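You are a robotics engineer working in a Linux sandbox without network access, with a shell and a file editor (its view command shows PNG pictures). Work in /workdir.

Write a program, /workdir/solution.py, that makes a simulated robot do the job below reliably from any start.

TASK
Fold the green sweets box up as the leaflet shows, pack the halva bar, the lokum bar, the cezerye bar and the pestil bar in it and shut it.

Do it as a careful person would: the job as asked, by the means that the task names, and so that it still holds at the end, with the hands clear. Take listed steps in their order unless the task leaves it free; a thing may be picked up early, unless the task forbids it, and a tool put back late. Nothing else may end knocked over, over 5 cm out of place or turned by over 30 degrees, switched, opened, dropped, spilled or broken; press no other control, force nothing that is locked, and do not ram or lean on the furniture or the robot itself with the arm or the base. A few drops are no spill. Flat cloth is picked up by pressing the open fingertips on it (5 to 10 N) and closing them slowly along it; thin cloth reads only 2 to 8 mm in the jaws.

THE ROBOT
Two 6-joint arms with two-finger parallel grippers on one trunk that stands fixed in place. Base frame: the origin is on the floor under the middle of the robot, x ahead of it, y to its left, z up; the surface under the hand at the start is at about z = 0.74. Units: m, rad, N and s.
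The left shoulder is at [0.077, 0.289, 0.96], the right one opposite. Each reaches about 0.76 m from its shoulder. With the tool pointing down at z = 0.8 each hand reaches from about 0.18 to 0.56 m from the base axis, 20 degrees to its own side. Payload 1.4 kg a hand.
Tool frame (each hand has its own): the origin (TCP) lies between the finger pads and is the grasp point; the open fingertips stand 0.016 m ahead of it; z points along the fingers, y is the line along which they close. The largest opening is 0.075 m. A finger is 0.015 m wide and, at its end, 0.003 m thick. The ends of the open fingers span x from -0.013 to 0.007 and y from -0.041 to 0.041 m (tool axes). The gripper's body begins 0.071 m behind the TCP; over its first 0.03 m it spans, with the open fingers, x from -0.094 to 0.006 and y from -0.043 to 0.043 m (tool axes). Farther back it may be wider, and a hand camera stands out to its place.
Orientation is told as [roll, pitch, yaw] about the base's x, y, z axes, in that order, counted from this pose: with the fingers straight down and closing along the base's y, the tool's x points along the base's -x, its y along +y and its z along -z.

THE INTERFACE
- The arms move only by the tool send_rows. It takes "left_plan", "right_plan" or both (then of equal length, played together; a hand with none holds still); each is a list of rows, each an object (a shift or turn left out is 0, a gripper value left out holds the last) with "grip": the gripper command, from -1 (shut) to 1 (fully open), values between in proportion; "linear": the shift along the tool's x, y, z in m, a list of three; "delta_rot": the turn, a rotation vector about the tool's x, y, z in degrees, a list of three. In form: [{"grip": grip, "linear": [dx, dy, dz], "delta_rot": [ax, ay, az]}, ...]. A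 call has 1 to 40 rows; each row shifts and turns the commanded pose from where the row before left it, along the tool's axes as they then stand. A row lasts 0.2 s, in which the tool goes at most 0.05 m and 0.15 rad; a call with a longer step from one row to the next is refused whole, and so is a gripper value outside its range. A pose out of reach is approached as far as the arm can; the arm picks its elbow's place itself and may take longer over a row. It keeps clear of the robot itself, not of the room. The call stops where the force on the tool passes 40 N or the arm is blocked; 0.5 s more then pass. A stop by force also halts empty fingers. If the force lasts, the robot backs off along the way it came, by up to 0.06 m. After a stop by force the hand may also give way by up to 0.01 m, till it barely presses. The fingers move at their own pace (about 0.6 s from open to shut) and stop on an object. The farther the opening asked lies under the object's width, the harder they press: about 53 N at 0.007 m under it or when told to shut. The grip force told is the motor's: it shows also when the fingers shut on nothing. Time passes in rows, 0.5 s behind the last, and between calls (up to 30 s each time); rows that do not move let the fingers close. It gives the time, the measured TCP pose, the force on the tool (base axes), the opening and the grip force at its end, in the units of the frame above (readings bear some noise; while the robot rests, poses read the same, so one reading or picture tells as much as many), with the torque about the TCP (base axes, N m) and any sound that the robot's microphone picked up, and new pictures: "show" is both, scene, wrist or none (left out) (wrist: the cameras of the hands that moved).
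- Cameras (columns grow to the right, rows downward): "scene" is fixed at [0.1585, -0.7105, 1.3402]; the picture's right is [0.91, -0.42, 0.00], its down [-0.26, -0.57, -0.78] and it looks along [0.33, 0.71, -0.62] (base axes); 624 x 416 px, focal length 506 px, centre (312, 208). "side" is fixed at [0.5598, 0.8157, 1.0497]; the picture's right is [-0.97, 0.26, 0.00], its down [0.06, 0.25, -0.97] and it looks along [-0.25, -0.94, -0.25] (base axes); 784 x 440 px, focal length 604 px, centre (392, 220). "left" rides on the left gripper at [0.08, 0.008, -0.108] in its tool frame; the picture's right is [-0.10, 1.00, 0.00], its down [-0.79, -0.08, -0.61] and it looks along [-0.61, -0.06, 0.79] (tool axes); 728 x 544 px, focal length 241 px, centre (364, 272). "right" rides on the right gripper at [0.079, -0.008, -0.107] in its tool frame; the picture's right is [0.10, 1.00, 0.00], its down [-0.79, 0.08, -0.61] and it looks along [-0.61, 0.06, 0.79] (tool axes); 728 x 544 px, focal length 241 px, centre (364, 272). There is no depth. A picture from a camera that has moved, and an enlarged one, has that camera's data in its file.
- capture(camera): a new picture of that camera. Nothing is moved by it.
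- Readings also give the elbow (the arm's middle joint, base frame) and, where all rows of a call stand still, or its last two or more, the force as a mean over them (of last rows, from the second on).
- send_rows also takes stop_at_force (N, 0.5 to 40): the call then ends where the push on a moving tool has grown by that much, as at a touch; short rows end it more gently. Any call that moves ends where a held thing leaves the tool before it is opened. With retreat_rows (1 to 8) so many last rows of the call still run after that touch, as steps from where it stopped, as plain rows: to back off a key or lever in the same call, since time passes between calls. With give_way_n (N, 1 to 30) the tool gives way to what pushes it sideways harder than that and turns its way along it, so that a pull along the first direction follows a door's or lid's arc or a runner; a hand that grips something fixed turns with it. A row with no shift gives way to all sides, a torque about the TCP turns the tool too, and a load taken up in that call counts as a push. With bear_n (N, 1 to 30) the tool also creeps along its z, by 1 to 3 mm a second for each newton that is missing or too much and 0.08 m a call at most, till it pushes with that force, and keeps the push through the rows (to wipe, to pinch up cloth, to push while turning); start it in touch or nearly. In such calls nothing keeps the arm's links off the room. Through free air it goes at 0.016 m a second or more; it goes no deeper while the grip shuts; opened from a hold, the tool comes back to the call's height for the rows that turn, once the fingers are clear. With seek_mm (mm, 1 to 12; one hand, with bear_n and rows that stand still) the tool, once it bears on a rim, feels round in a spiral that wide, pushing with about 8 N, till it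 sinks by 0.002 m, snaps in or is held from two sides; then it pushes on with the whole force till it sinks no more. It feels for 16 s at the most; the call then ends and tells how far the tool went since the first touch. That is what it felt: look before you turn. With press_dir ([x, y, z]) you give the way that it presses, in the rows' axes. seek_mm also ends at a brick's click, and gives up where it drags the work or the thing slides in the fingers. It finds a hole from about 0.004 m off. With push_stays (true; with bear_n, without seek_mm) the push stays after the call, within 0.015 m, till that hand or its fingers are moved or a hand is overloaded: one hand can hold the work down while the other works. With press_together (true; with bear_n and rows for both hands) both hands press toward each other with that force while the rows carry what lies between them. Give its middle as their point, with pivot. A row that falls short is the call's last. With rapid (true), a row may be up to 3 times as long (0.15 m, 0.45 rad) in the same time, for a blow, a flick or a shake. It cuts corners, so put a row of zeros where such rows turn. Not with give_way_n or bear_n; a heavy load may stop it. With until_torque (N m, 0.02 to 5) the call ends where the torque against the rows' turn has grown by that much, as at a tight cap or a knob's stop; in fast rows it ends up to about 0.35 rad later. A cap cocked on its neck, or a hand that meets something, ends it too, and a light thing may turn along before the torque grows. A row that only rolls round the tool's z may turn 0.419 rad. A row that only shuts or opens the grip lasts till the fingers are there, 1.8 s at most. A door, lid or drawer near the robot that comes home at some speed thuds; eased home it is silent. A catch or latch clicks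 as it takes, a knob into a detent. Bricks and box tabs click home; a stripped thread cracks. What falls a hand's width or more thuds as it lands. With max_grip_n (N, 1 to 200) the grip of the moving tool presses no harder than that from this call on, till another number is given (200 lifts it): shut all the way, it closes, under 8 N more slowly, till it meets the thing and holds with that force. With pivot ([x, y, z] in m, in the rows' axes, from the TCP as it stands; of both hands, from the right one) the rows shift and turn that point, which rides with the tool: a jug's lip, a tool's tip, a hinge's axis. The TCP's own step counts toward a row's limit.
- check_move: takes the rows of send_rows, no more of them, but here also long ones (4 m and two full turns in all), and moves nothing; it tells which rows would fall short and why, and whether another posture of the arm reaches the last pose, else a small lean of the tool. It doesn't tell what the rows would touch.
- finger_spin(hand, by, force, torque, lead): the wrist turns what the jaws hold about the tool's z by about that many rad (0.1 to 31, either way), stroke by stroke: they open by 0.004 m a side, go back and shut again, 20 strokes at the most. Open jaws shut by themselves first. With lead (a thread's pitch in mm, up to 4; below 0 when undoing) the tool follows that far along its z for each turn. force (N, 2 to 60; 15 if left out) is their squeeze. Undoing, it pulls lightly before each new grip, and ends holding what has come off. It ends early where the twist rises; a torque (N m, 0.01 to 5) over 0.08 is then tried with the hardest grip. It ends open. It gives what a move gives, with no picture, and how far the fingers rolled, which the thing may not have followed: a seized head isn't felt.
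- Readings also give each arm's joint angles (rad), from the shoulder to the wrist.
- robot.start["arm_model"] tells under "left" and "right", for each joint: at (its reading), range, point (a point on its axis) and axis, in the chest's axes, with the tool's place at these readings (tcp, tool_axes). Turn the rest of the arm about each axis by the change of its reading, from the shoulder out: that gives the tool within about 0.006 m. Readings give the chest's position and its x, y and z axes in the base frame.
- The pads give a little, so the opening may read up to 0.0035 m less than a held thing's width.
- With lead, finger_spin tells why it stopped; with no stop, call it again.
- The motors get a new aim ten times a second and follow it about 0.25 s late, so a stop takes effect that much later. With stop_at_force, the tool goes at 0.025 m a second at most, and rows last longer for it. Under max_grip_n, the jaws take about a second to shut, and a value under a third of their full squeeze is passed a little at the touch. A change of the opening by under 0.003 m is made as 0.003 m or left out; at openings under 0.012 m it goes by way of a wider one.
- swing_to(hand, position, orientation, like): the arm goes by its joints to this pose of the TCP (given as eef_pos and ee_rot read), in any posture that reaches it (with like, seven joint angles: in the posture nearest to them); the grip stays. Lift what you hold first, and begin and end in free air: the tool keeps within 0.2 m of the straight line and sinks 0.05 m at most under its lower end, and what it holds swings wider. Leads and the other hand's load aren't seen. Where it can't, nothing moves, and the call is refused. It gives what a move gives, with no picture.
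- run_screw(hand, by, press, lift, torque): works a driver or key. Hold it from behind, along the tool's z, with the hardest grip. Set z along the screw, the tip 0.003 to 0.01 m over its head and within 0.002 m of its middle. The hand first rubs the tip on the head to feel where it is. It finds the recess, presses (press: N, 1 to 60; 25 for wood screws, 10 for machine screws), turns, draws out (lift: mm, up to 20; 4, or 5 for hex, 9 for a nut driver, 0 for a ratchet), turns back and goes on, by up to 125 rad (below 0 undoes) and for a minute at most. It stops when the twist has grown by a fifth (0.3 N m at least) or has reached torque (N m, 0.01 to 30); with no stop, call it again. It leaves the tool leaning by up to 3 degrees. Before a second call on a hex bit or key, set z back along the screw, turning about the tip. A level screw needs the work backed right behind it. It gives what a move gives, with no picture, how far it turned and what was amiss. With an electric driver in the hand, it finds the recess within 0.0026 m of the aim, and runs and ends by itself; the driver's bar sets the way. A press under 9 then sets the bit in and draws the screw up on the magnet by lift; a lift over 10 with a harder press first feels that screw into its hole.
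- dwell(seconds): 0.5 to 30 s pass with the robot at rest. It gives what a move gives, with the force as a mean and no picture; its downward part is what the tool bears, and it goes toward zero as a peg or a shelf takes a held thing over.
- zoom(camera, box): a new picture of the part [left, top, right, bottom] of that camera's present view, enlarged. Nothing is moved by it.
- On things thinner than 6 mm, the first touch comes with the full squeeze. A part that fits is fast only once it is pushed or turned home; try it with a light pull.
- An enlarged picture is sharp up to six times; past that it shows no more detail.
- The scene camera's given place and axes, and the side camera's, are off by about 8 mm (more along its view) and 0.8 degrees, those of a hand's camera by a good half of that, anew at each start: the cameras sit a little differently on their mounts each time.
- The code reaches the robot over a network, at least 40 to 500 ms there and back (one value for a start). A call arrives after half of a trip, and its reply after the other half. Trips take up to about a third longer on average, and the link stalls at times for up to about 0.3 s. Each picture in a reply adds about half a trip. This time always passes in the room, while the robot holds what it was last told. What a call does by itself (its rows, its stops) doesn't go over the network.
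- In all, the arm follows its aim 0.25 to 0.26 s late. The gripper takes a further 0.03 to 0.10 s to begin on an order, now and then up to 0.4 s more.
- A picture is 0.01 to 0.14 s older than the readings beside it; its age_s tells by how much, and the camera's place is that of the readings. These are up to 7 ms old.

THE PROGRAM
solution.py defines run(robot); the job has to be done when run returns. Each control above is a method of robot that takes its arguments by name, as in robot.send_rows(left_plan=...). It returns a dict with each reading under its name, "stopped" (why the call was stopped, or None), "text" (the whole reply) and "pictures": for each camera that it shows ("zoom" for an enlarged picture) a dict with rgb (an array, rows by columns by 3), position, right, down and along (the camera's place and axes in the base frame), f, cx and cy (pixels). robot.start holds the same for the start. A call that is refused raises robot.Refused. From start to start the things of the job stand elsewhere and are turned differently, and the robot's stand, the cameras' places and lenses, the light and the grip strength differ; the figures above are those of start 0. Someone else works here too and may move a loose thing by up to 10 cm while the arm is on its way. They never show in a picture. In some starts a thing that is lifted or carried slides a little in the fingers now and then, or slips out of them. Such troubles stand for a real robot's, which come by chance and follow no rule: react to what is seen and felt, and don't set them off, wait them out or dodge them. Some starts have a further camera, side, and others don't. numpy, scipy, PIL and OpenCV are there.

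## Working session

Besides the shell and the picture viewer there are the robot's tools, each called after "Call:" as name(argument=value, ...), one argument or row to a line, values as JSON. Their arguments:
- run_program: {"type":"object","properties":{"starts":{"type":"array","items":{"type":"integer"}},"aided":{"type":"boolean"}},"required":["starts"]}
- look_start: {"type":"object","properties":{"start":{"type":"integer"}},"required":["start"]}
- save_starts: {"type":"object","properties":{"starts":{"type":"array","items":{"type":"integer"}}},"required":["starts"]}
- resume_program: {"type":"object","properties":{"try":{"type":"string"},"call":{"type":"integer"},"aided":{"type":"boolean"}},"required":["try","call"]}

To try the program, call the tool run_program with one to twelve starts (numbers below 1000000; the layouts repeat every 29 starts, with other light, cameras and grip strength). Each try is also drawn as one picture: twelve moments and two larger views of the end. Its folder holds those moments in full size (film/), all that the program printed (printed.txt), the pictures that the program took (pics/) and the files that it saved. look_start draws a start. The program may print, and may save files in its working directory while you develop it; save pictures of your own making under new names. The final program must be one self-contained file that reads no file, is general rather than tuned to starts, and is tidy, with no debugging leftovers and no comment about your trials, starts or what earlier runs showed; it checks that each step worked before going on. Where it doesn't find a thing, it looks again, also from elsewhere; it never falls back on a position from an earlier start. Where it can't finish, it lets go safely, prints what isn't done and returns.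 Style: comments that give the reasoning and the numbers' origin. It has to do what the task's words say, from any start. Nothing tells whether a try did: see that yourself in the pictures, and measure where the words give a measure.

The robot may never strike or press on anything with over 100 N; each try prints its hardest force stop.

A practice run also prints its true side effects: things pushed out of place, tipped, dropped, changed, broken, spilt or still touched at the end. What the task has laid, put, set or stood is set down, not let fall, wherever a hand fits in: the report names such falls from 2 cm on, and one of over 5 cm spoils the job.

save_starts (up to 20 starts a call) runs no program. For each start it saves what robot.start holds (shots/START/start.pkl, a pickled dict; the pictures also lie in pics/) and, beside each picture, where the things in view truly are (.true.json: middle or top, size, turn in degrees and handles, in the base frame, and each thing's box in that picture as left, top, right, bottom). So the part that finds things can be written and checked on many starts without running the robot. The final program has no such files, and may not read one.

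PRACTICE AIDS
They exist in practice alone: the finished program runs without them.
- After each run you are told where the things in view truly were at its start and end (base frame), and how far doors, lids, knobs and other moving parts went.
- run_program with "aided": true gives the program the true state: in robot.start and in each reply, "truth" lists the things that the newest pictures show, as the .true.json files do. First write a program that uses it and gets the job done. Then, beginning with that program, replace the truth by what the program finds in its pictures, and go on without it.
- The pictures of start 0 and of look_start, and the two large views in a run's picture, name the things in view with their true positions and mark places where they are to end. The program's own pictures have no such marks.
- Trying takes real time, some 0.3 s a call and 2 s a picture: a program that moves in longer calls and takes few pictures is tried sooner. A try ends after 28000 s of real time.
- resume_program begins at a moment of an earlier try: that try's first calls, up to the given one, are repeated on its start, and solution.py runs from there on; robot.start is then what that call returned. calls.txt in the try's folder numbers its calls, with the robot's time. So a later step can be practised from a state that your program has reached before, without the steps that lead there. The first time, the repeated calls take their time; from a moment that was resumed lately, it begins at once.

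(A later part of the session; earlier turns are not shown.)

```bash
cd /workdir && cat dev/job.py
```

```text
# ---------------------------------------------------------------- doing a stroke
def observe(W, *tries):
    """Look with all cameras after a stroke. `tries` are the crease angles that it may have left, the likeliest first."""
    W.free.update(*tries)
    W.loosen(0.004, 1.5, [7 if any(n in t for t in tries) else 2 for n in HINGES])
    views = look(W, W.cameras, tries or ({},))
    note('  now', mm(W.box.pos[:2], 0), round(W.box.yaw), ' '.join(f'{k} {v:.0f}' for k, v in W.box.ang.items() if abs(v) > 2))
    return views

def approach(W, stroke, spots=(), may_slide=True, **options):
    """Bring the hands to a stroke, look once more and go up to the card. Gives the hand, the variant and its steps."""
    h, i = get_ready(W, stroke, spots, may_slide)
    look_again(W, h)
    steps = stroke.steps(W.box, i)
    move(W, h, steps[:2], **options)
    settle(W, h, steps[1])
    return h, i, steps

def back_off(W, h):
    """Leave whatever the fingers touch: let it go, then up and back along them."""
    hand = W.hands[h]
    here = hand.key()
    if hand.load is NO_LOAD and hand.width > 0.002:
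        here.opening = min(hand.width + 0.012, OPEN)
    else:
        here.opening = hand.opening
    for key in here.off(0), here.off(0.012 * UP), here.off(0.03 * UP - 0.02 * here.R[:, 2]):
        move(W, h, [key])

def perform(W, stroke, spots=(), may_slide=True, **options):
    """Do a stroke, or as much of it as will go. Gives the last step that was reached."""
    h, _, steps = approach(W, stroke, spots, may_slide, **options)
    hand, part = W.hands[h], []
    for key, after in zip(steps[2:-2], steps[3:]):
        part.append(key)
        if key.least or after is steps[-2] or (key.into is None) != (after.into is None):
            if not (move if key.into is None else partial(drive, snaps=True))(W, h, part, **options) or hand.width < key.least:
                note('BAIL', mm(hand.width))
                p, R = hand.true()
                back_off(W, h)
                return min(part, key=lambda k: np.linalg.norm(k.p - p) + 0.1 * np.linalg.norm(k.R - R))
            part = []
    if not move(W, h, steps[-2:], **options):
        back_off(W, h)
    return steps[-1]

# ---------------------------------------------------------------- folding
def floor_spots(xs, ys):
    return [(x, y, 1.5) for y in ys for x in xs]
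# Where the other hand may hold the box down.
MIDDLE = floor_spots((0, 35, -35), (0,)) + floor_spots((0,), (30, -30)) + floor_spots((60, -60), (20, -20))
REAR = floor_spots((0, 35, -35), (40, 55, 20))
LID = floor_spots((0, 30, -30), (150, 170, 130))
WINGS = floor_spots((0, 30, -30), (185, 165))
RIM = [(x, -65, 46.4) for x in (0, 30, -30, 60, -60)]

# For each panel that starts flat on the table: points of its cut edge to lift it by, and the bearing of that edge.
EDGES = {'inner': ([(x, -159.9) for x in (0, 15, -15)], -90), 'flap': ([(x, 271) for x in (0, 30, -30, 55, -55)], 90)}
# For each panel that is folded by pushing: where to push, how far, where to hold, and the forces that carry and crush it.
BENDS = {'flap': ([(x, 262) for x in (0, 30, -30, 55, -55)], 130, LID, 4, 0)}
for t, s in SIDES:
    EDGES['side' + t] = [(s * 141.5, y) for y in (0, 25, -25, 45, -45)], 90 - 90 * s
    EDGES['wing' + t] = [(s * 129.1, y) for y in (185, 170, 200)], 90 - 90 * s
    BENDS['side' + t] = [(s * 131, 0)], 143, floor_spots((0, -s * 30, s * 25, -s * 60), (0, 12, -12)), 4, 24
    BENDS['wing' + t] = [(s * 120, y) for y in (185, 170, 200)], 160, WINGS, 4, 0
    BENDS['fear' + t] = [(s * 113, -110)], 158, MIDDLE, 0, 0
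    BENDS['bear' + t] = [(s * 113, 105)], 158, MIDDLE, 0, 0

def lies_flat(box, name):
    """Whether a panel's edge is too low for a fingertip to get under it."""
    return name in EDGES and box.local(box.at(*EDGES[name][0][0], 0, name))[2] < 7.5

def scoop(W, name):
    # The front's cut edge is two creases away from the finger that presses, and these share the bend.
    shares, rise = ({'top': 0.55, 'inner': 0.45}, 55) if name == 'inner' else ({name: 1}, 42)
    perform(W, scoop_stroke(W.box, shares, name, *EDGES[name], rise), max_grip_n=16)
    observe(W, *[{n: W.box.ang[n] + share * kept for n, share in shares.items()} for kept in (14, 0, 26)])

def bend_stroke(box, name):
    spots, peak, _, carry, crush = BENDS[name]
    there = [*np.linspace(box.ang[name], peak, int((peak - box.ang[name]) / 8) + 2), peak, peak]
    back = np.linspace(peak, keeps(peak) - 3, 4)[1:]
    return push_stroke(box, name, spots, *([{name: a} for a in part] for part in (there, back)), carry, crush)

def bend(W, name):
    """Fold a panel far past the right angle, so that it is near that when it has sprung back."""
    before, kept = W.box.ang[name], keeps(BENDS[name][1]) + 3 * (BENDS[name][4] > 0)
    perform(W, bend_stroke(W.box, name), BENDS[name][2])
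    def state(a):
        # A side that is crushed flat has its ears bent back by the panels that lie beside it.
        ears = [n for n in EARS if PANELS[n]['parent'] == name and W.box.ang[n] < 20]
        return {name: a, **{n: min(W.box.ang[n], np.interp(a, (79, 87), (0, -33))) for n in ears}}
    observe(W, *map(state, [kept, *np.arange(kept - 6, min(before, kept - 6) - 12, -13)]))

def straighten(W, name):
    """A crease keeps some degrees of the way it was last moved, so a side that was pushed outward is pinched upright once more."""
    perform(W, slide_stroke(W.box, np.zeros((1, 3)), name), max_grip_n=10)
    observe(W, {name: W.box.ang[name] + 4})

def raise_front(W):
    start = np.array([W.box.ang[n] for n in ROLL])
    def state(a):
        give = np.interp(a - start[0], (0, 12, 40, 92), (0, 11, 25, 36))
        return dict(zip(ROLL, (a, start[1] + 0.55 * give, start[2] + 0.45 * give)))
    there = [state(a) for a in (*np.linspace(start[0], max(24, start[0]), 7), *np.linspace(max(24, start[0]), 94, 11)[1:], 94)]
    back = [state(80), state(65), state(50), dict(zip(ROLL, (45, start[1] + 5, start[2])))]
    perform(W, push_stroke(W.box, 'inner', [(x, -134) for x in (0, 20, -20)], there, back, 4.0, touching=ROLL), MIDDLE)
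    observe(W, *[dict(zip(ROLL, (front, start[1] + top, start[2]))) for front in (42, 28, 14, 0) for top in (18, 3)])

LOCKED = {'front': 89.3, 'top': 90.5, 'inner': 89, 'side+': 89.5, 'side-': 89.5, 'fear+': 90, 'fear-': 90}
SPRUNG = [dict(zip(ROLL, a)) for a in ((51, 48, 55), (51, 50, 35), (46, 38, 15), (42, 33, 4), (55, 65, 65), (70, 70, 75))]
def roll(W):
    h, _, steps = approach(W, roll_stroke(W.box), REAR, max_grip_n=25)
    n, before = 2 + sum(key.into is not None for key in steps), W.clicks
    if drive(W, h, steps[2:n]):
        for key in steps[n:]:
            move(W, h, [key], max_grip_n=key.grip or 25)
    else:
        back_off(W, h)
    note('CLICKS', W.clicks - before)
    observe(W, *([LOCKED] + SPRUNG if W.clicks > before else SPRUNG + [LOCKED]))

def seat(W):
    perform(W, seat_stroke(W.box))
    observe(W, LOCKED, *SPRUNG)

# ---------------------------------------------------------------- packing
PLACES = (-60, -20, 20, 60)      # across the box: four bars of 32 mm leave 8 mm for each finger

def seek(W, name):
    """Find a bar anew, from where the hands are or from above."""
    for place in None, (28, 0.3, 0.3), (0, 0.3, 0.3), (0, 0.27, 0.15):
        if place:
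            overview(W, *place)
        find_bars(W, observe(W), [name])
        if name in W.things:
            return
    raise Trouble(f'the {name} bar was not found')

def picks(W, name, bar):
    """For each hand the ease of all variants of taking a bar, and the jaws' opening for it."""
    # Wide jaws forgive more; narrow ones fit in where the bar lies close to something.
    for opening in 0.068, 0.044:
        pick = pick_stroke(W.box, name, bar, opening)
        limit = {h: np.zeros(len(pick.cost)) for h in HANDS}
        for worth, h, i in sum((pick.rate(W, h, W.box, most=400) for h in HANDS), []):
            limit[h][i] = worth + pick.cost[i]
        if max(map(max, limit.values())) > 0.3:
            break
    return limit, opening

def rated(W, put, limit):
    """The worth of the best variant that suits both a pick and a put, with its hand and number."""
    put.limit = limit
    return pair(W, put, W.box, ())[:3]

def halfway(W, name, limit, put):
    """A put on a free part of the table from which a bar can be taken on to the box, and the worth of the harder move."""
    bar, best = W.things[name][0], (-9, None)
    others = [b for n, b in W.things.items() if n != name] + [block(W.box.at(0, 100), (0.13, 0.172, 0.05), W.box.R)]
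    spots = bar + RNG.normal(0, 0.09, (400, 3)) * [1, 1, 0] + [0.7 * (0.38 - bar[0]), 0, 0]
    free = np.min([block_gap(spots, 0, b) for b in others], 0) > 0.07
    for spot in [p for p in spots[free] if cv2.pointPolygonTest(W.table, p[:2].tolist(), False) > 0][:25]:
        yaw = RNG.uniform(-90, 90)
        first = put_stroke(W.box, W.box.local(spot), yaw - W.box.yaw - 90)
        worth = rated(W, first, limit)[0]
        if worth > best[0]:
            worth = min(worth, rated(W, put, picks(W, name, block(spot, BAR, Rz(yaw)))[0])[0])
            best = max(best, (worth, first), key=lambda o: o[0])
        if best[0] > 0.5:
            break
    return best

def pack(W, name):
    if name not in W.things:
        seek(W, name)
    limit, opening = picks(W, name, W.things[name])
    puts = {x: put_stroke(W.box, (x, 3, 11)) for x in PLACES if x not in W.packed.values()}
    # Far places are filled first, while there is still a choice.
    x = max(puts, key=lambda x: min(rated(W, puts[x], limit)[0], 0.6) + W.box.at(x, 0)[0])
    put = puts[x]
    worth, h, i, _ = choose(W, put)
    if worth < 0.25:
        better, first = halfway(W, name, limit, put)
        if better > worth + 0.15:
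            x, put, (worth, h, i) = None, first, rated(W, first, limit)
    if h is None:
        make_room(W, name)
        raise Trouble(f'the {name} bar is out of reach')
    note('PACK', name, x, h, BAR_SIDE[i], BAR_ASKEW[i], BAR_TILT[i], opening)
    let_go(W, other(h))
    park(W, other(h), sweep(W, h, put.steps(W.box, i)))
    carry(W, h, i, name, opening, put)
    check_bar(W, h, name, x)

def make_room(W, name):
    """Slide the box away from a bar."""
    outline = W.box.frames()
    outline = outline[1][E_PANEL] + apply(outline[0][E_PANEL], E_POINT) - W.box.pos
    def gap(d):
        return min(block_gap(W.box.pos + [*d[:2], 0] + outline @ Rz(d[2]).T, 0, W.things[name]).min(), 0.1) - 0.2 * np.hypot(*d[:2])
    for d in sorted(RNG.normal(0, 1, (60, 3)) * [0.04, 0.06, 20], key=gap, reverse=True):
        if slide_path(W, d) is not None and pair(W, slide_stroke(W.box, slide_path(W, d)), W.box, ())[0] > 0.4:
            return slide(W, d)

def carry(W, h, i, name, opening, put):
    hand, bar = W.hands[h], W.things[name]
    top = pick_stroke(W.box, name, bar, opening).steps(W.box, i)[0]
    travel(W, h, (top.p, top.R), opening)
    # The bar is taken as the hand's own camera sees it, and only if it is still there.
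    seen, match = find_bar(name, snap(W, [h]), bar[0][:2], (0.05, 0.05), taken_by(W, name))
    turn = (np.degrees(lg(seen[1] @ bar[1].T)[2]) + 90) % 180 - 90
    note('  near', mm(seen[0] - bar[0], 0), round(turn), round(float(match), 2))
    if match < 0.42 or np.linalg.norm(seen[0] - bar[0]) > 0.025 or abs(turn) > 20:
        del W.things[name]
        raise Trouble(f'the {name} bar has moved')
    pick = pick_stroke(W.box, name, block(seen[0], BAR, Rz(turn) @ bar[1]), opening).steps(W.box, i)
    for key in pick[1:3]:
        move(W, h, [key])
        settle(W, h, key)
    # Sweets keep a dent from about 7 N on.
    W.play({}, {h: 0.0}, rest=8, max_grip_n=6)
    note('  grip', mm(hand.width), W.last[h + '_grip_force'])
    del W.things[name]
    def keep_hold(went=True):
        # A bar reads 32 mm across, or 19 mm if it has come to stand on its edge.
        if not (went and 0.014 < hand.width < 0.037):
            hand.load = NO_LOAD
            back_off(W, h)
            raise Trouble(f'the {name} bar is not in the jaws')
    keep_hold()
    keep_hold(move(W, h, pick[4:]))
    hand.load = np.c_[GRASP + np.outer(np.array([-0.03, 0, 0.03]) - BAR_ALONG[i], BAR_AXES[i][0]), [0.021] * 3]
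    try:
        top = put.steps(W.box, i)[0]
        travel(W, h, (top.p, top.R), hand.width)
        look_again(W, h)
    except Trouble:
        keep_hold(not W.slipped)
        travel(W, h, (pick[-1].p, pick[-1].R), hand.width)
        set_down(W, h, pick[4], pick[3], pick[2:0:-1])
        raise
    note('  grip', mm(hand.width), W.last[h + '_grip_force'])
    steps = put.steps(W.box, i)
    keep_hold(move(W, h, steps[1:3]))
    settle(W, h, steps[2])
    keep_hold()
    set_down(W, h, steps[3], steps[4], steps[5:])

def set_down(W, h, above, down, away):
    move(W, h, [above])
    settle(W, h, above)
    move(W, h, [down.plus(-2 * UP)])
    W.hands[h].load = NO_LOAD
    W.play({}, {h: away[0].opening})
    move(W, h, away[1:])

def check_bar(W, h, name, x):
    """See where a bar has come to lie; it is packed if it is at its place `x` in the box."""
    views = observe(W)
    bar, match = find_bar(name, views, W.hands[h].tip()[:2], (0.06, 0.06), taken_by(W, name))
    W.things.pop(name, None)
    ends = W.box.local(bar[0] + np.outer((-1, 1), BAR[0] * bar[1][:, 0]))
    note('  laid', np.round(ends[:, :2]).tolist(), round(float(match), 2))
    if x is not None and match > 0.3 and np.all(np.abs(ends[:, :2] - (x, 3)) < (14, 58)):
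        W.packed[name] = x
    elif match > 0.42:
        W.things[name] = bar

# ---------------------------------------------------------------- shutting
def lift_lid(W):
    perform(W, lift_stroke(W.box, 78), RIM, max_grip_n=8)
    observe(W, *[{'back': back, 'lid': lid} for back, lid in ((19, 8), (29, 5), (10, 7), (0, 0))])

def raise_stroke(box):
    total = box.ang['back'] + box.ang['lid']
    there = [lid_over(box, t) for t in np.linspace(total, 135, int((135 - total) / 8) + 2)]
    back = [{'back': b, 'lid': l} for b, l in ((80, 38), (66, 30), (54, 22), (45, 16))]
    return push_stroke(box, 'lid', [(x, 220) for x in (0, 25, -25)], there, back, touching=('flap',))

def raise_lid(W):
    """Pushed over from behind, the lid stays steep enough for a finger to reach its middle."""
    perform(W, raise_stroke(W.box), RIM)
    observe(W, *[{'back': back, 'lid': lid} for back, lid in ((47, 20), (47, 8), (35, 12), (24, 8), (14, 7))])

LAST_DEGREES = (146, 151, *TUCKING, 172, 176, 180)
def shut_stroke(box):
    total = box.ang['back'] + box.ang['lid']
    totals = [*np.linspace(total, 140, int(abs(140 - total) / 8) + 2), *LAST_DEGREES]
    stroke = push_stroke(box, 'lid', [(x, 168) for x in (0, 25, -25)], [lid_over(box, t) for t in totals], [])
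    stroke.held -= len(LAST_DEGREES)
    return stroke

SHUT = {'back': 88, 'lid': 91, 'flap': 88}
def shut(W):
    """One hand pushes the lid over and down. The other holds the box at first, and then tucks the flap in."""
    stroke, was = shut_stroke(W.box), dict(W.box.ang)
    h, i, steps = approach(W, stroke, RIM)
    hand, g, n = W.hands[h], other(h), len(steps) - 2 - len(LAST_DEGREES)
    try:
        if not drive(W, h, steps[2:n + 1]):
            raise Trouble('the lid got away')
        W.box = W.box.with_(steps[n].box.ang)
        let_go(W, g)
        tuck, mate = tuck_stroke(W.box, 102 + 4 * min(W.tries['shut'] - 1, 2)), sweep(W, h, steps[n:-5])
        for worth, _, k in tuck.rate(W, g, W.box, mate=mate)[:40:8]:
            first = tuck.steps(W.box, k)[0]
            way = find_way(W, g, (first.p, first.R), 0.0)
            if way is not None:
                break
        else:
            raise Trouble('no way to the flap')
        note('TUCK', round(worth, 2), k)
        follow_way(W, g, way, 0.0)
        W.loosen(0.008, 3)
        observe(W, {'back': 90, 'lid': 54}, {'back': 84, 'lid': 54})
        # The finger lies on the lid, so whatever gap the two seem to have is an error that stays.
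        p, R = hand.true()
        gap = ((p + SHUT_EDGES @ R.T - W.box.at(0, 170, -1.5, 'lid')) @ normal(W.box, 'lid')).min()
        note('MISS', mm(gap))
        lid, flap = dict(zip(LAST_DEGREES, stroke.steps(W.box, i)[n:])), tuck.steps(W.box, k)
        for key in lid.values():
            key.p = key.p - np.clip(gap, -0.006, 0.006) * key.into
        drive(W, h, [lid[151], lid[155]])
        for key in flap[:5]:
            move(W, g, [key])
        # A flap that has landed on the wall buckles from about 9 N.
        for total, key in zip(TUCKING[1:], flap[5:]):
            move(W, g, [key])
            drive(W, h, [lid[total]], most=7, keep=True)
        note('  tucked lag', mm(W.box.R.T @ (lid[168].p + lid[168].R @ TIP - hand.tip()), 0), np.round(hand.push[:3], 1)); peek(W)
        move(W, g, flap[-3:])
        drive(W, h, [lid[t] for t in (172, 176, 180)], most=12, keep=True)
        peek(W)
        down = hand.key()
        down.opening = 0.0
        move(W, h, [down.off(0).plus(-f * UP) for f in (12, 18, 12, 6, 1)])
        move(W, h, [down.off(z * UP) for z in (0.004, 0.008, 0.015, 0.03, 0.07)])
    except Trouble:
        # The finger gives way to the lid as it springs back.
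        let_go(W, g)
        move(W, h, [key.off(0) for key in steps[n:n - 7:-1]])
        back_off(W, h)
    W.loosen(0.01, 4)
    observe(W, SHUT, *[{'back': b, 'lid': l, 'flap': f} for b, l, f in ((55, 54, was['flap']), (55, 54, 45), (52, 36, was['flap']), (88, 70, was['flap']), (47, 20, was['flap']))])

# ---------------------------------------------------------------- the job
def next_step(W):
    """The first thing that is still to be done, in the leaflet's order: its name and how to do it. None at the end."""
    box, angle = W.box, W.box.ang
    def short(name, wanted):
        """A crease that won't keep its angle after two tries is left at a little less."""
        return angle[name] < wanted - 2 * max(W.tries[name] - 1, 0)
    def fold(name):
        return (name + ' edge', partial(scoop, W, name)) if lies_flat(box, name) else (name, partial(bend, W, name))
    def ease_of(name):
        lifted = box.with_({name: max(angle[name], 14)})
        return pair(W, bend_stroke(lifted, name), lifted, MIDDLE)[0] + 0.3 * (not lies_flat(box, name))
    if min(angle['front'], (angle['top'] + angle['inner']) / 2) < 80:
        # Once its ears are in, a side can't be pushed past upright any more.
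        sides = ['side' + t for t, _ in SIDES if short('side' + t, 81 if max(angle['fear' + t], angle['bear' + t]) < 40 else 60)]
        if sides:
            return fold(max(sides, key=ease_of) if len(sides) > 1 else sides[0])
        # An ear that stands out by more than 6 degrees jams the wall that has to rise past it.
        for name in EARS:
            if short(name, 84):
                return fold(name)
        for name in 'side+', 'side-':
            if angle[name] < 80 and W.tries[name + ' upright'] <= W.tries['roll'] // 2:
                return name + ' upright', partial(straighten, W, name)
        if lies_flat(box, 'inner'):
            return fold('inner')
        return ('front', partial(raise_front, W)) if short('front', 28) else ('roll', partial(roll, W))
    if W.clicks < 2 and W.tries['seat'] < 2:
        return 'seat', partial(seat, W)
    W.pin(LOCKED)
    over = angle['back'] + angle['lid']
    if over < 12:
        for name, wanted in ('bear+', 85), ('bear-', 85), ('flap', 55), ('wing+', 85), ('wing-', 85):
            if short(name, wanted):
                return fold(name)
        for name in BARS:
            if name not in W.packed:
                return name, partial(pack, W, name)
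        return 'lift', partial(lift_lid, W)
    if over < 50:
        return 'raise', partial(raise_lid, W)
    return ('shut', partial(shut, W)) if over < 172 else None

def clear_hands(W):
    """Take both hands off the box and back; one that is hemmed in waits for the other."""
    waiting = list(HANDS)
    for h in HANDS:
        let_go(W, h)
    for turn in range(4):
        for h in waiting[:]:
            try:
                if turn > 1:
                    back_off(W, h)
                park(W, h)
                waiting.remove(h)
            except Trouble:
                pass

MOST_TRIES = 9
def work(W):
    step = next_step(W)
    while step:
        name, action = step
        if W.tries[name] == MOST_TRIES:
            raise Trouble(f'the step "{name}" has failed again and again')
        W.whim = 0.05 * W.tries[name]
        W.tries[name] += 1
        begun(W, name)
        try:
            action()
        except Trouble as trouble:
            note('TROUBLE', trouble)
            clear_hands(W)
            W.loosen(0.006, 2, 5)
            observe(W)
        step = next_step(W)
```

```bash
cd /workdir && cat dev/base.py dev/model.py dev/kin.py
```

```text
import numpy as np, cv2, time, pickle, itertools, re, copy
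from collections import Counter
from functools import partial
from types import SimpleNamespace
from scipy.spatial.transform import Rotation as Rot
from scipy.sparse.csgraph import dijkstra
RNG = np.random.default_rng(0)
R0=np.diag([-1.,1.,-1.])
def rot_of(rpy): return Rot.from_euler('xyz',rpy).as_matrix()@R0
def rpy_of(R): return Rot.from_matrix(R@R0).as_euler('xyz')
def rv(v): return Rot.from_rotvec(v).as_matrix()
def lg(R): return Rot.from_matrix(R).as_rotvec()
def Rz(d): return rv([0,0,np.radians(d)])
def Ry(d): return rv([0,np.radians(d),0])
def Rx(d): return rv([np.radians(d),0,0])
def apply(R, v): return (R @ np.asarray(v)[..., None])[..., 0]
# ---------------------------------------------------------------- the blank
CARD = 0.003
def _mirror(half):
    return half + [(-x, y) for x, y in reversed(half)]
def _panels():
    P = {}
    def add(name, parent, pivot, axis, outline):
        P[name] = dict(parent=parent, pivot=np.array([*pivot, 0.]) / 1000, axis=np.array([*axis, 0.]),
                       outline=np.array(outline, float) / 1000)
    add('base', None, (0, 0), (1, 0), _mirror([(96.5, -66.6), (96.5, -63.1), (96.5, 63.1), (96.5, 66.6)]))
    add('front', 'base', (0, -66.6), (-1, 0), _mirror([(96.5, -66.6), (98, -73), (98, -111.5), (93.5, -111.5)]))
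    add('top', 'front', (0, -111.5), (-1, 0), _mirror([(93.5, -111.5), (93.5, -118.3)]))
    add('inner', 'top', (0, -118.3), (-1, 0), _mirror([(93.5, -118.3), (90, -159.9), (70.7, -159.9), (68, -162.9), (38, -162.9), (35.2, -159.9)]))
    add('back', 'base', (0, 66.6), (1, 0), _mirror([(96.5, 66.6), (96.5, 111.5), (92.5, 111.5)]))
    add('lid', 'back', (0, 111.5), (1, 0), _mirror([(92.5, 111.5), (92.5, 118.4), (92.5, 227.4), (92.5, 234.5), (87.3, 234.5)]))
    add('flap', 'lid', (0, 234.5), (1, 0), _mirror([(87.3, 234.5), (75.5, 271)]))
    for tag, s in (('+', 1), ('-', -1)):
        def side(points):
            return [(s * x, y) for x, y in points]
        add('side' + tag, 'base', (s * 96.5, 0), (0, -s), side([(96.5, -63.1), (100.5, -63.1), (139.2, -63.1), (141.5, -63.1), (141.5, 63.1), (139.2, 63.1), (100.5, 63.1), (96.5, 63.1)]))
        add('fear' + tag, 'side' + tag, (0, -63.1), (-1, 0), side([(100.5, -63.1), (139.2, -63.1), (139.2, -100.8), (129.2, -120.6), (100.5, -120.6)]))
        add('bear' + tag, 'side' + tag, (0, 63.1), (1, 0), side([(100.5, 63.1), (139.2, 63.1), (139.2, 95.3), (129.7, 114.6), (100.5, 114.6)]))
        add('wing' + tag, 'lid', (s * 91.8, 0), (0, -s), side([(92.5, 118.4), (99.5, 119.6), (106, 123.5), (114.7, 132.8), (121.6, 143), (129.1, 158), (129.1, 213), (92.5, 227.4)]))
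    return P
PANELS = _panels()
NAMES = list(PANELS)
HINGES = NAMES[1:]
SLOTS = [np.array([(s * 35, -57.3), (s * 72, -57.3), (s * 72, -62.6), (s * 35, -62.6)]) / 1000 for s in (1, -1)]

def _edges(step=0.005):
    """Sample points on the outlines: panel, place, tangent, outward normal, cut (True) or crease."""
    rows = []
    rings = [(i, PANELS[n]['outline'], 1) for i, n in enumerate(NAMES)] + [(0, s, -1) for s in SLOTS]
    keys = [set() for _ in NAMES]
    for i, ring, _ in rings:
        for a, b in zip(ring, np.roll(ring, -1, 0)):
            keys[i].add(frozenset((tuple(a), tuple(b))))
    for i, ring, sense in rings:
        nxt = np.roll(ring, -1, 0)
        sense *= np.sign(np.sum(ring[:, 0] * nxt[:, 1] - ring[:, 1] * nxt[:, 0]))
        for a, b in zip(ring, nxt):
            length = np.linalg.norm(b - a)
            if length < 0.0055:
                continue
            t = (b - a) / length
            other = [j for j in range(len(NAMES)) if j != i and frozenset((tuple(a), tuple(b))) in keys[j]]
            n = max(1, int(length / step))
            for u in (np.arange(n) + 0.5) / n:
                rows.append((i, *(a + u * (b - a)), *t, sense * t[1], -sense * t[0], other[0] if other else -1))
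    rows = np.array(rows)
    z = np.zeros((len(rows), 1))
    return rows[:, 0].astype(int), np.c_[rows[:, 1:3], z], np.c_[rows[:, 3:5], z], np.c_[rows[:, 5:7], z], rows[:, 7].astype(int)
E_PANEL, E_POINT, E_TAN, E_OUT, E_OTHER = _edges()

def _label_map():
    lab = np.full((1000, 640), -1, np.int16)
    for i, n in enumerate(NAMES):
        cv2.fillPoly(lab, [np.round((PANELS[n]['outline'] + [0.16, 0.2]) * 2000 * 16).astype(np.int32)], i, shift=4)
    for s in SLOTS:
        cv2.fillPoly(lab, [np.round((s + [0.16, 0.2]) * 2000 * 16).astype(np.int32)], -1, shift=4)
    return lab
LABELS = _label_map()

def axis_turn(axis, angle):
    x, y, z = axis
    K = np.array([[0, -z, y], [z, 0, -x], [-y, x, 0]])
    return np.eye(3) + np.sin(angle) * K + (1 - np.cos(angle)) * K @ K

class Box:
    """Pose of the floor panel (its mid-plane) and the 14 crease angles in degrees."""
    def __init__(self, pos, R, angles=None):
        self.pos, self.R = np.array(pos, float), np.array(R, float)
        self.ang = dict.fromkeys(HINGES, 0.0)
        self.ang.update(angles or {})
    def copy(self, **angles):
        return Box(self.pos, self.R, {**self.ang, **angles})
    def with_(self, angles):
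        return Box(self.pos, self.R, {**self.ang, **angles})
    @property
    def yaw(self):
        return np.degrees(np.arctan2(self.R[1, 0], self.R[0, 0]))
    def frames(self):
        Rs, ts = [self.R], [self.pos]
        for n in HINGES:
            p = PANELS[n]
            j = NAMES.index(p['parent'])
            Q = axis_turn(p['axis'], np.radians(self.ang[n]))
            Rs.append(Rs[j] @ Q)
            ts.append(ts[j] + Rs[j] @ (p['pivot'] - Q @ p['pivot']))
        return np.array(Rs), np.array(ts)
    def at(self, x, y, z=0.0, panel='base'):
        """Base-frame place of a point given in mm in the flat blank's axes, riding on a panel."""
        Rs, ts = self.frames()
        i = NAMES.index(panel)
        return ts[i] + Rs[i] @ (np.array([x, y, z]) / 1000)
    def local(self, P):
        return (np.asarray(P) - self.pos) @ self.R * 1000

def first_hit(frames, eye, rays):
    """For rays from eye: the parameter and the panel of the nearest hit (inf and -1 for none)."""
    best, who = np.full(len(rays), np.inf), np.full(len(rays), -1)
    for i, (R, t) in enumerate(zip(*frames)):
        o, d = (eye - t) @ R, rays @ R
        with np.errstate(divide='ignore', invalid='ignore'):
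            s = np.nan_to_num(-o[2] / d[:, 2], nan=-1, posinf=-1, neginf=-1)
        ij = np.clip((o[:2] + s[:, None] * d[:, :2] + [0.16, 0.2]) * 2000 + 0.5, 0, [639, 999]).astype(int)
        hit = (LABELS[ij[:, 1], ij[:, 0]] == i) & (s > 0) & (s < best)
        best[hit], who[hit] = s[hit], i
    return best, who

class View:
    """A picture with its camera; R's columns are the camera's right, down and along."""
    def __init__(self, pic):
        self.rgb = np.asarray(pic['rgb'])
        self.pos = np.array(pic['position'], float)
        self.R = Rot.from_matrix(np.array([pic['right'], pic['down'], pic['along']], float).T).as_matrix()
        self.f, self.c = float(pic['f']), np.array([pic['cx'], pic['cy']], float) - 0.5
        self.size = np.array(self.rgb.shape[1::-1])
        self._feat, self.colours, self.balls = None, None, (np.zeros((0, 3)), np.zeros(0))
    def hidden(self, P):
        """Whether an arm is in the way of each point."""
        c, r = self.balls[0] - self.pos, self.balls[1] + 0.003
        far = np.linalg.norm(c, axis=1) > r + 0.03
        c, r, d = c[far], r[far], np.linalg.norm(P - self.pos, axis=1, keepdims=True)
        along = (P - self.pos) / d @ c.T
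        return np.any((along > 0) & (along < d) & (np.sum(c * c, 1) - along ** 2 < r * r), 1)
    def project(self, P):
        q = (np.asarray(P) - self.pos) @ self.R
        return self.c + self.f * q[..., :2] / np.maximum(q[..., 2:], 1e-3), q[..., 2]
    def rays(self, uv):
        uv = np.asarray(uv, float)
        return np.concatenate([(uv - self.c) / self.f, np.ones(uv.shape[:-1] + (1,))], -1) @ self.R.T
    def on_plane(self, uv, z):
        d = self.rays(uv)
        return self.pos + d * ((z - self.pos[2]) / d[..., 2:])
    @property
    def feat(self):
        """Per pixel: greenness (card about 0.25, wood under -0.05, grey 0) and log brightness."""
        if self._feat is None:
            im = cv2.GaussianBlur(self.rgb.astype(np.float32), (0, 0), 0.7)
            r, g, b = im[..., 0], im[..., 1], im[..., 2]
            green = np.minimum(g - r, 2 * (g - b) + 0.15 * g) / (g + r + 12)
            self._feat = np.dstack([green, np.log(g + 6)])
        return self._feat
    def sample(self, uv):
        uv = uv.astype(np.float32)
        return cv2.remap(self.feat, uv[..., 0], uv[..., 1], cv2.INTER_LINEAR, borderMode=cv2.BORDER_REPLICATE)

def visible_edges(view, frames, k=np.arange(len(E_PANEL)), variants=None):
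    """The outline samples k that the view can see past the panels at `frames`, each on the card's face that looks
    at the camera. With `variants`, a list of frames, the samples are taken on each of these."""
    Rs, ts = map(np.array, zip(*(variants or [frames])))
    variant, k = np.repeat(np.arange(len(Rs)), len(k)), np.tile(k, len(Rs))
    panel, outward, cut = E_PANEL[k], E_OUT[k], E_OTHER[k] < 0
    R, t = Rs[variant, panel], ts[variant, panel]
    ray = t + apply(R, E_POINT[k]) - view.pos
    ray /= np.linalg.norm(ray, axis=1, keepdims=True)
    facing = -np.sum(R[:, :, 2] * ray, 1)
    flat = E_POINT[k] + np.sign(facing)[:, None] * [0, 0, CARD / 2]
    P, outward = t + apply(R, flat), apply(R, outward)
    uv, depth = view.project(P)
    tan = view.project(P + 0.001 * apply(R, E_TAN[k]))[0] - uv
    normal = np.c_[tan[:, 1], -tan[:, 0]] / (np.linalg.norm(tan, axis=1, keepdims=True) + 1e-9)
    normal *= np.sign(np.sum(normal * (view.project(P + 0.001 * outward)[0] - uv), 1))[:, None]
    ok = (depth > 0.03) & (np.abs(facing) > 0.1) & np.all((uv > 3) & (uv < view.size - 4), 1)
    # A crease counts only where it is a silhouette: its two panels show opposite faces.
    ok &= cut | (facing * np.sum(Rs[variant, E_OTHER[k], :, 2] * ray, 1) > 0)
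    s, who = first_hit(frames, view.pos, (P - 0.0015 * outward - view.pos)[ok])
    ok[ok] = ((s > 0.995) | (who == panel[ok])) & ~view.hidden(P[ok])
    uv, normal, px_per_m = uv[ok], normal[ok], view.f / depth[ok]
    behind = first_hit(frames, view.pos, view.rays(uv + normal * (0.0022 * px_per_m)[:, None]))[1]
    # Where the cut side of the card shows, it is a brown line even against green.
    cut_shows = (cut * np.maximum(0, -np.sum(outward * ray, 1)))[ok] * CARD * px_per_m
    return dict(k=k[ok], variant=variant[ok], flat=flat[ok], uv=uv, normal=normal, scale=px_per_m, behind=behind, cut=cut_shows)

def find_edges(view, e, reach):
    """Along each sample's normal, the nearest clear end of the green face within reach (m)."""
    n = len(e['k'])
    if n == 0:
        return np.zeros(0), np.zeros(0)
    half = np.maximum(reach * e['scale'], 3.0)
    N = int(np.clip(half.max(), 6, 60))
    step = np.maximum(half / N, 0.5)
    s = np.arange(-N - 3, N + 4)[None] * step[:, None]
    uv = e['uv'][:, None] + s[..., None] * e['normal'][:, None]
    tan = np.c_[-e['normal'][:, 1], e['normal'][:, 0]][:, None] * np.maximum(1, 0.0007 * e['scale'])[:, None, None]
    F = (view.sample(uv) + view.sample(uv + tan) + view.sample(uv - tan)) / 3
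    g, lum = F[..., 0], F[..., 1]
    inner, outer = (g[:, 1:-5] + g[:, :-6]) / 2, np.minimum(g[:, 5:-1], g[:, 6:])
    drop = (g[:, 1:-5] + g[:, 2:-4] - g[:, 4:-2] - g[:, 5:-1]) / 2
    shade = np.abs(lum[:, 1:-5] + lum[:, 2:-4] - lum[:, 4:-2] - lum[:, 5:-1]) / 2
    on_green = ((e['behind'] >= 0) & (e['cut'] < 1.0))[:, None]
    score = np.where(on_green, np.maximum(drop, 0.4 * shade * (outer > 0.1)), drop) * (inner > 0.1)
    s = s[:, 3:-3]
    score *= (np.abs(s) <= half[:, None]) & np.all((uv > 0) & (uv < view.size - 1), 2)[:, 3:-3]
    peak = np.zeros_like(score, bool)
    peak[:, 1:-1] = (score[:, 1:-1] >= score[:, :-2]) & (score[:, 1:-1] > score[:, 2:]) & (score[:, 1:-1] > 0.04)
    j = np.clip(np.argmax(peak * np.minimum(score, 0.15) * (1.2 - np.abs(s) / half[:, None]), 1), 1, score.shape[1] - 2)
    i = np.arange(n)
    a, b, c = score[i, j - 1], score[i, j], score[i, j + 1]
    offset = s[i, j] + step * np.clip(0.5 * (a - c) / np.minimum(a - 2 * b + c, -1e-6), -0.5, 0.5)
    return offset, peak[i, j] * np.minimum(1, b / 0.12)

# ---------------------------------------------------------------- arm kinematics
JOINTS = [0, 1, 3, 4, 5, 6]
class Chain:
    """The six turning joints of one arm, from robot.start['arm_model']."""
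    def __init__(self, start, hand):
        m = start['arm_model'][hand]
        chest = np.array(start['chest position'], float)
        self.q0 = np.array(m['at'])[JOINTS]
        self.lo, self.hi = np.array(m['range'])[JOINTS].T
        self.point = np.array(m['point'])[JOINTS] + chest
        self.axis = np.array(m['axis'])[JOINTS]
        self.axis /= np.linalg.norm(self.axis, axis=1, keepdims=True)
        self.tcp = np.array(m['tcp']) + chest
        self.R = Rot.from_matrix(np.array(m['tool_axes']).T).as_matrix()
        # With all joints at zero the arm stands upright, which gives the link lengths.
        p, R, points, axes = self.links(np.zeros(6))
        wrist = np.array([points[5, 0], points[4, 1], points[4, 2]])
        self.side = np.sign(axes[0, 2])
        self.foot, self.shoulder, self.wrist = points[0], points[1], (wrist - p) @ R
        fore = points[3] - points[2]
        self.lengths = points[2, 2] - points[1, 2], np.hypot(fore[0], fore[2]), wrist[2] - points[3, 2]
        self.crook = np.arctan2(fore[0], fore[2])
    def links(self, q):
        """The tool's place and axes, and a point on each joint's axis and that axis, for (arrays of) joint angles."""
        R, t, points, axes = np.tile(np.eye(3), q.shape[:-1] + (1, 1)), np.zeros(q.shape[:-1] + (3,)), [], []
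        for j, (p, a) in enumerate(zip(self.point, self.axis)):
            points.append(R @ p + t)
            axes.append(R @ a)
            Q = axis_turn(a, (q - self.q0)[..., j, None, None])
            R, t = R @ Q, t + apply(R, p - Q @ p)
        return R @ self.tcp + t, R @ self.R, np.stack(points, -2), np.stack(axes, -2)
    def fk(self, q):
        return self.links(q)[:2]
    def jac(self, q):
        p, R, points, axes = self.links(q)
        return p, R, np.concatenate([np.cross(axes, p[..., None, :] - points), axes], -1).swapaxes(-1, -2)
    def loaded(self, q, push):
        """The command at which the soft joints, standing at q, exert a force and torque."""
        return q + apply(self.jac(q)[2].swapaxes(-1, -2), push) / STIFF
    def ik(self, p, R):
        """Joint angles for (arrays of) poses in closed form, the room to the nearest joint limit or
        to a stretched elbow (rad, below 0: out of reach), and elbow, wrist hinge and wrist."""
        upper, fore, hand = self.lengths
        wrist = p + R @ self.wrist
        d = wrist - self.foot
        yaw = np.arctan2(d[..., 1], d[..., 0])
        out = np.stack([np.cos(yaw), np.sin(yaw), 0 * yaw], -1)
        across, up = np.cross(UP, out), 0 * out + UP
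        def dot(a, b):
            return np.sum(a * b, -1)
        def ray(angle):
            return np.sin(angle)[..., None] * out + np.cos(angle)[..., None] * up
        x, y, z = R[..., 0], R[..., 1], R[..., 2]
        pitch = np.arctan2(dot(z, out), z[..., 2]) % (2 * np.pi)
        q5 = np.arccos(np.clip(self.side * dot(z, across), -1, 1))
        q6 = np.arctan2(-self.side * dot(y, ray(pitch + np.pi / 2)), dot(x, ray(pitch + np.pi / 2)))
        hinge = wrist - hand * ray(pitch)
        shoulder = self.foot * [1, 1, 0] + (self.shoulder[0] - self.foot[0]) * out + self.shoulder[2] * up
        a, b = dot(hinge - shoulder, out), (hinge - shoulder)[..., 2]
        cos = (a * a + b * b - upper ** 2 - fore ** 2) / (2 * upper * fore)
        bend = np.arccos(np.clip(cos, -1, 1))
        q2 = np.arctan2(a, b) - np.arctan2(fore * np.sin(bend), upper + fore * np.cos(bend))
        q3 = bend - self.crook
        q = np.stack([self.side * yaw, q2, q3, pitch - q2 - q3, q5, q6], -1)
        room = np.minimum(np.minimum(q - self.lo, self.hi - q).min(-1), np.minimum(bend - 0.35, 4 * (0.94 - cos) + 0.1))
        room = np.minimum(room, np.sin(q5) - 0.35)
        return q, room, np.stack([shoulder + upper * ray(q2), hinge, wrist, wrist - 0.07 * ray(pitch + np.pi / 2), shoulder,
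                                  hinge - 0.19 * ray(q2 + q3)], -2)
UP = np.array([0.0, 0.0, 1.0])
STIFF = np.array([80., 80., 80., 10., 10., 10.])

# ---------------------------------------------------------------- shapes for keeping clear
def _finger_balls():
    """Balls (x, y from the pad, z, radius; mm) that fill one finger, a triangular plate."""
    balls = []
    for z, x0, x1, r in ((14.6, -4, 4.8, 1.4), (11, -7.5, 4.8, 1.7), (6, -11.5, 4.8, 2.2), (0, -16, 4.5, 2.8), (-8, -22, 4.5, 3.6),
                         (-17, -29, 4.5, 4.5), (-28, -38, 4, 6), (-41, -50, 2, 9), (-58, -80, -1, 14)):
        for x in np.linspace(x0, x1, int((x1 - x0) / (1.6 * r + 4)) + 2):
            balls.append((x, r + 0.05 * (16 - z), z, r))
    return balls + [(x, 26, -66, 10) for x in (-84, -60, -36, -14, 2)]
FINGER = np.array(_finger_balls()) / 1000
PALM = np.array([(x, y, -88, 19) for x in (-80, -56, -32, -8) for y in (-30, 0, 30)]
                + [(-44, 0, z, 32) for z in (-110, -135, -160, -185)] + [(-82, 0, -112, 20)]
                + [(x, 0, -126, 8) for x in (0, 20, 40, 60)] + [(90, 0, -120, 21)]) / 1000

def hand_balls(opening):
    f = FINGER + [0, opening / 2, 0, 0]
    return np.r_[f, f * [1, -1, 1, 1], PALM]

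NO_LOAD = np.tile(PALM[12], (3, 1))

def arm_balls(p, R, joints, opening, load=NO_LOAD):
    """Centres (poses x balls x 3) and radii of the hand, what it carries, the wrist and the forearm."""
    b = np.r_[hand_balls(opening), load]
    elbow, hinge, wrist, motor, shoulder, kink = joints.transpose(1, 0, 2)
    arm = np.stack([wrist, (wrist + motor) / 2, motor, (motor + hinge) / 2] + [hinge + u * (kink - hinge) for u in (0, 0.25, 0.5, 0.75, 1)]
                   + [(kink + elbow) / 2] + [elbow + u * (shoulder - elbow) for u in (0, 0.2, 0.4, 0.6)], 1)
    return np.concatenate([p[:, None] + b[:, :3] @ R.transpose(0, 2, 1), arm], 1), np.r_[b[:, 3], ARM_RADII]

def block_gap(centres, radii, block):
    """Distance of each ball from a block given by its middle, axes and half sizes."""
    middle, R, half = block
    d = np.abs((centres - middle) @ R) - half
    return np.linalg.norm(np.maximum(d, 0), axis=-1) + np.minimum(d.max(-1), 0) - radii

def ball_gap(a, ra, b, rb):
    """Least distance between two sets of balls, for each pose."""
    d2 = np.sum(a * a, -1)[:, :, None] + np.sum(b * b, -1)[:, None] - 2 * a @ b.transpose(0, 2, 1)
    return (np.sqrt(np.maximum(d2, 0)) - ra[:, None] - rb).min((1, 2))
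def block(middle, half, R=np.eye(3)):
    return np.array(middle, float), R, np.array(half, float)
TRUNK = {'plate': block((0, 0, 0.835), (0.155, 0.45, 0.048)), 'column': block((0, 0, 0.4), (0.137, 0.16, 0.4)), 'post': block((0, 0, 1.2), (0.04, 0.04, 0.35)),
         'left': block((0.07, 0.3, 0.94), (0.06, 0.06, 0.07)), 'right': block((0.07, -0.3, 0.94), (0.06, 0.06, 0.07))}
ARM_RADII = np.array([36, 36, 41, 42, 51, 46, 46, 50, 54, 58, 62, 54, 50, 50]) / 1000
ARM_BALLS = len(ARM_RADII)
```

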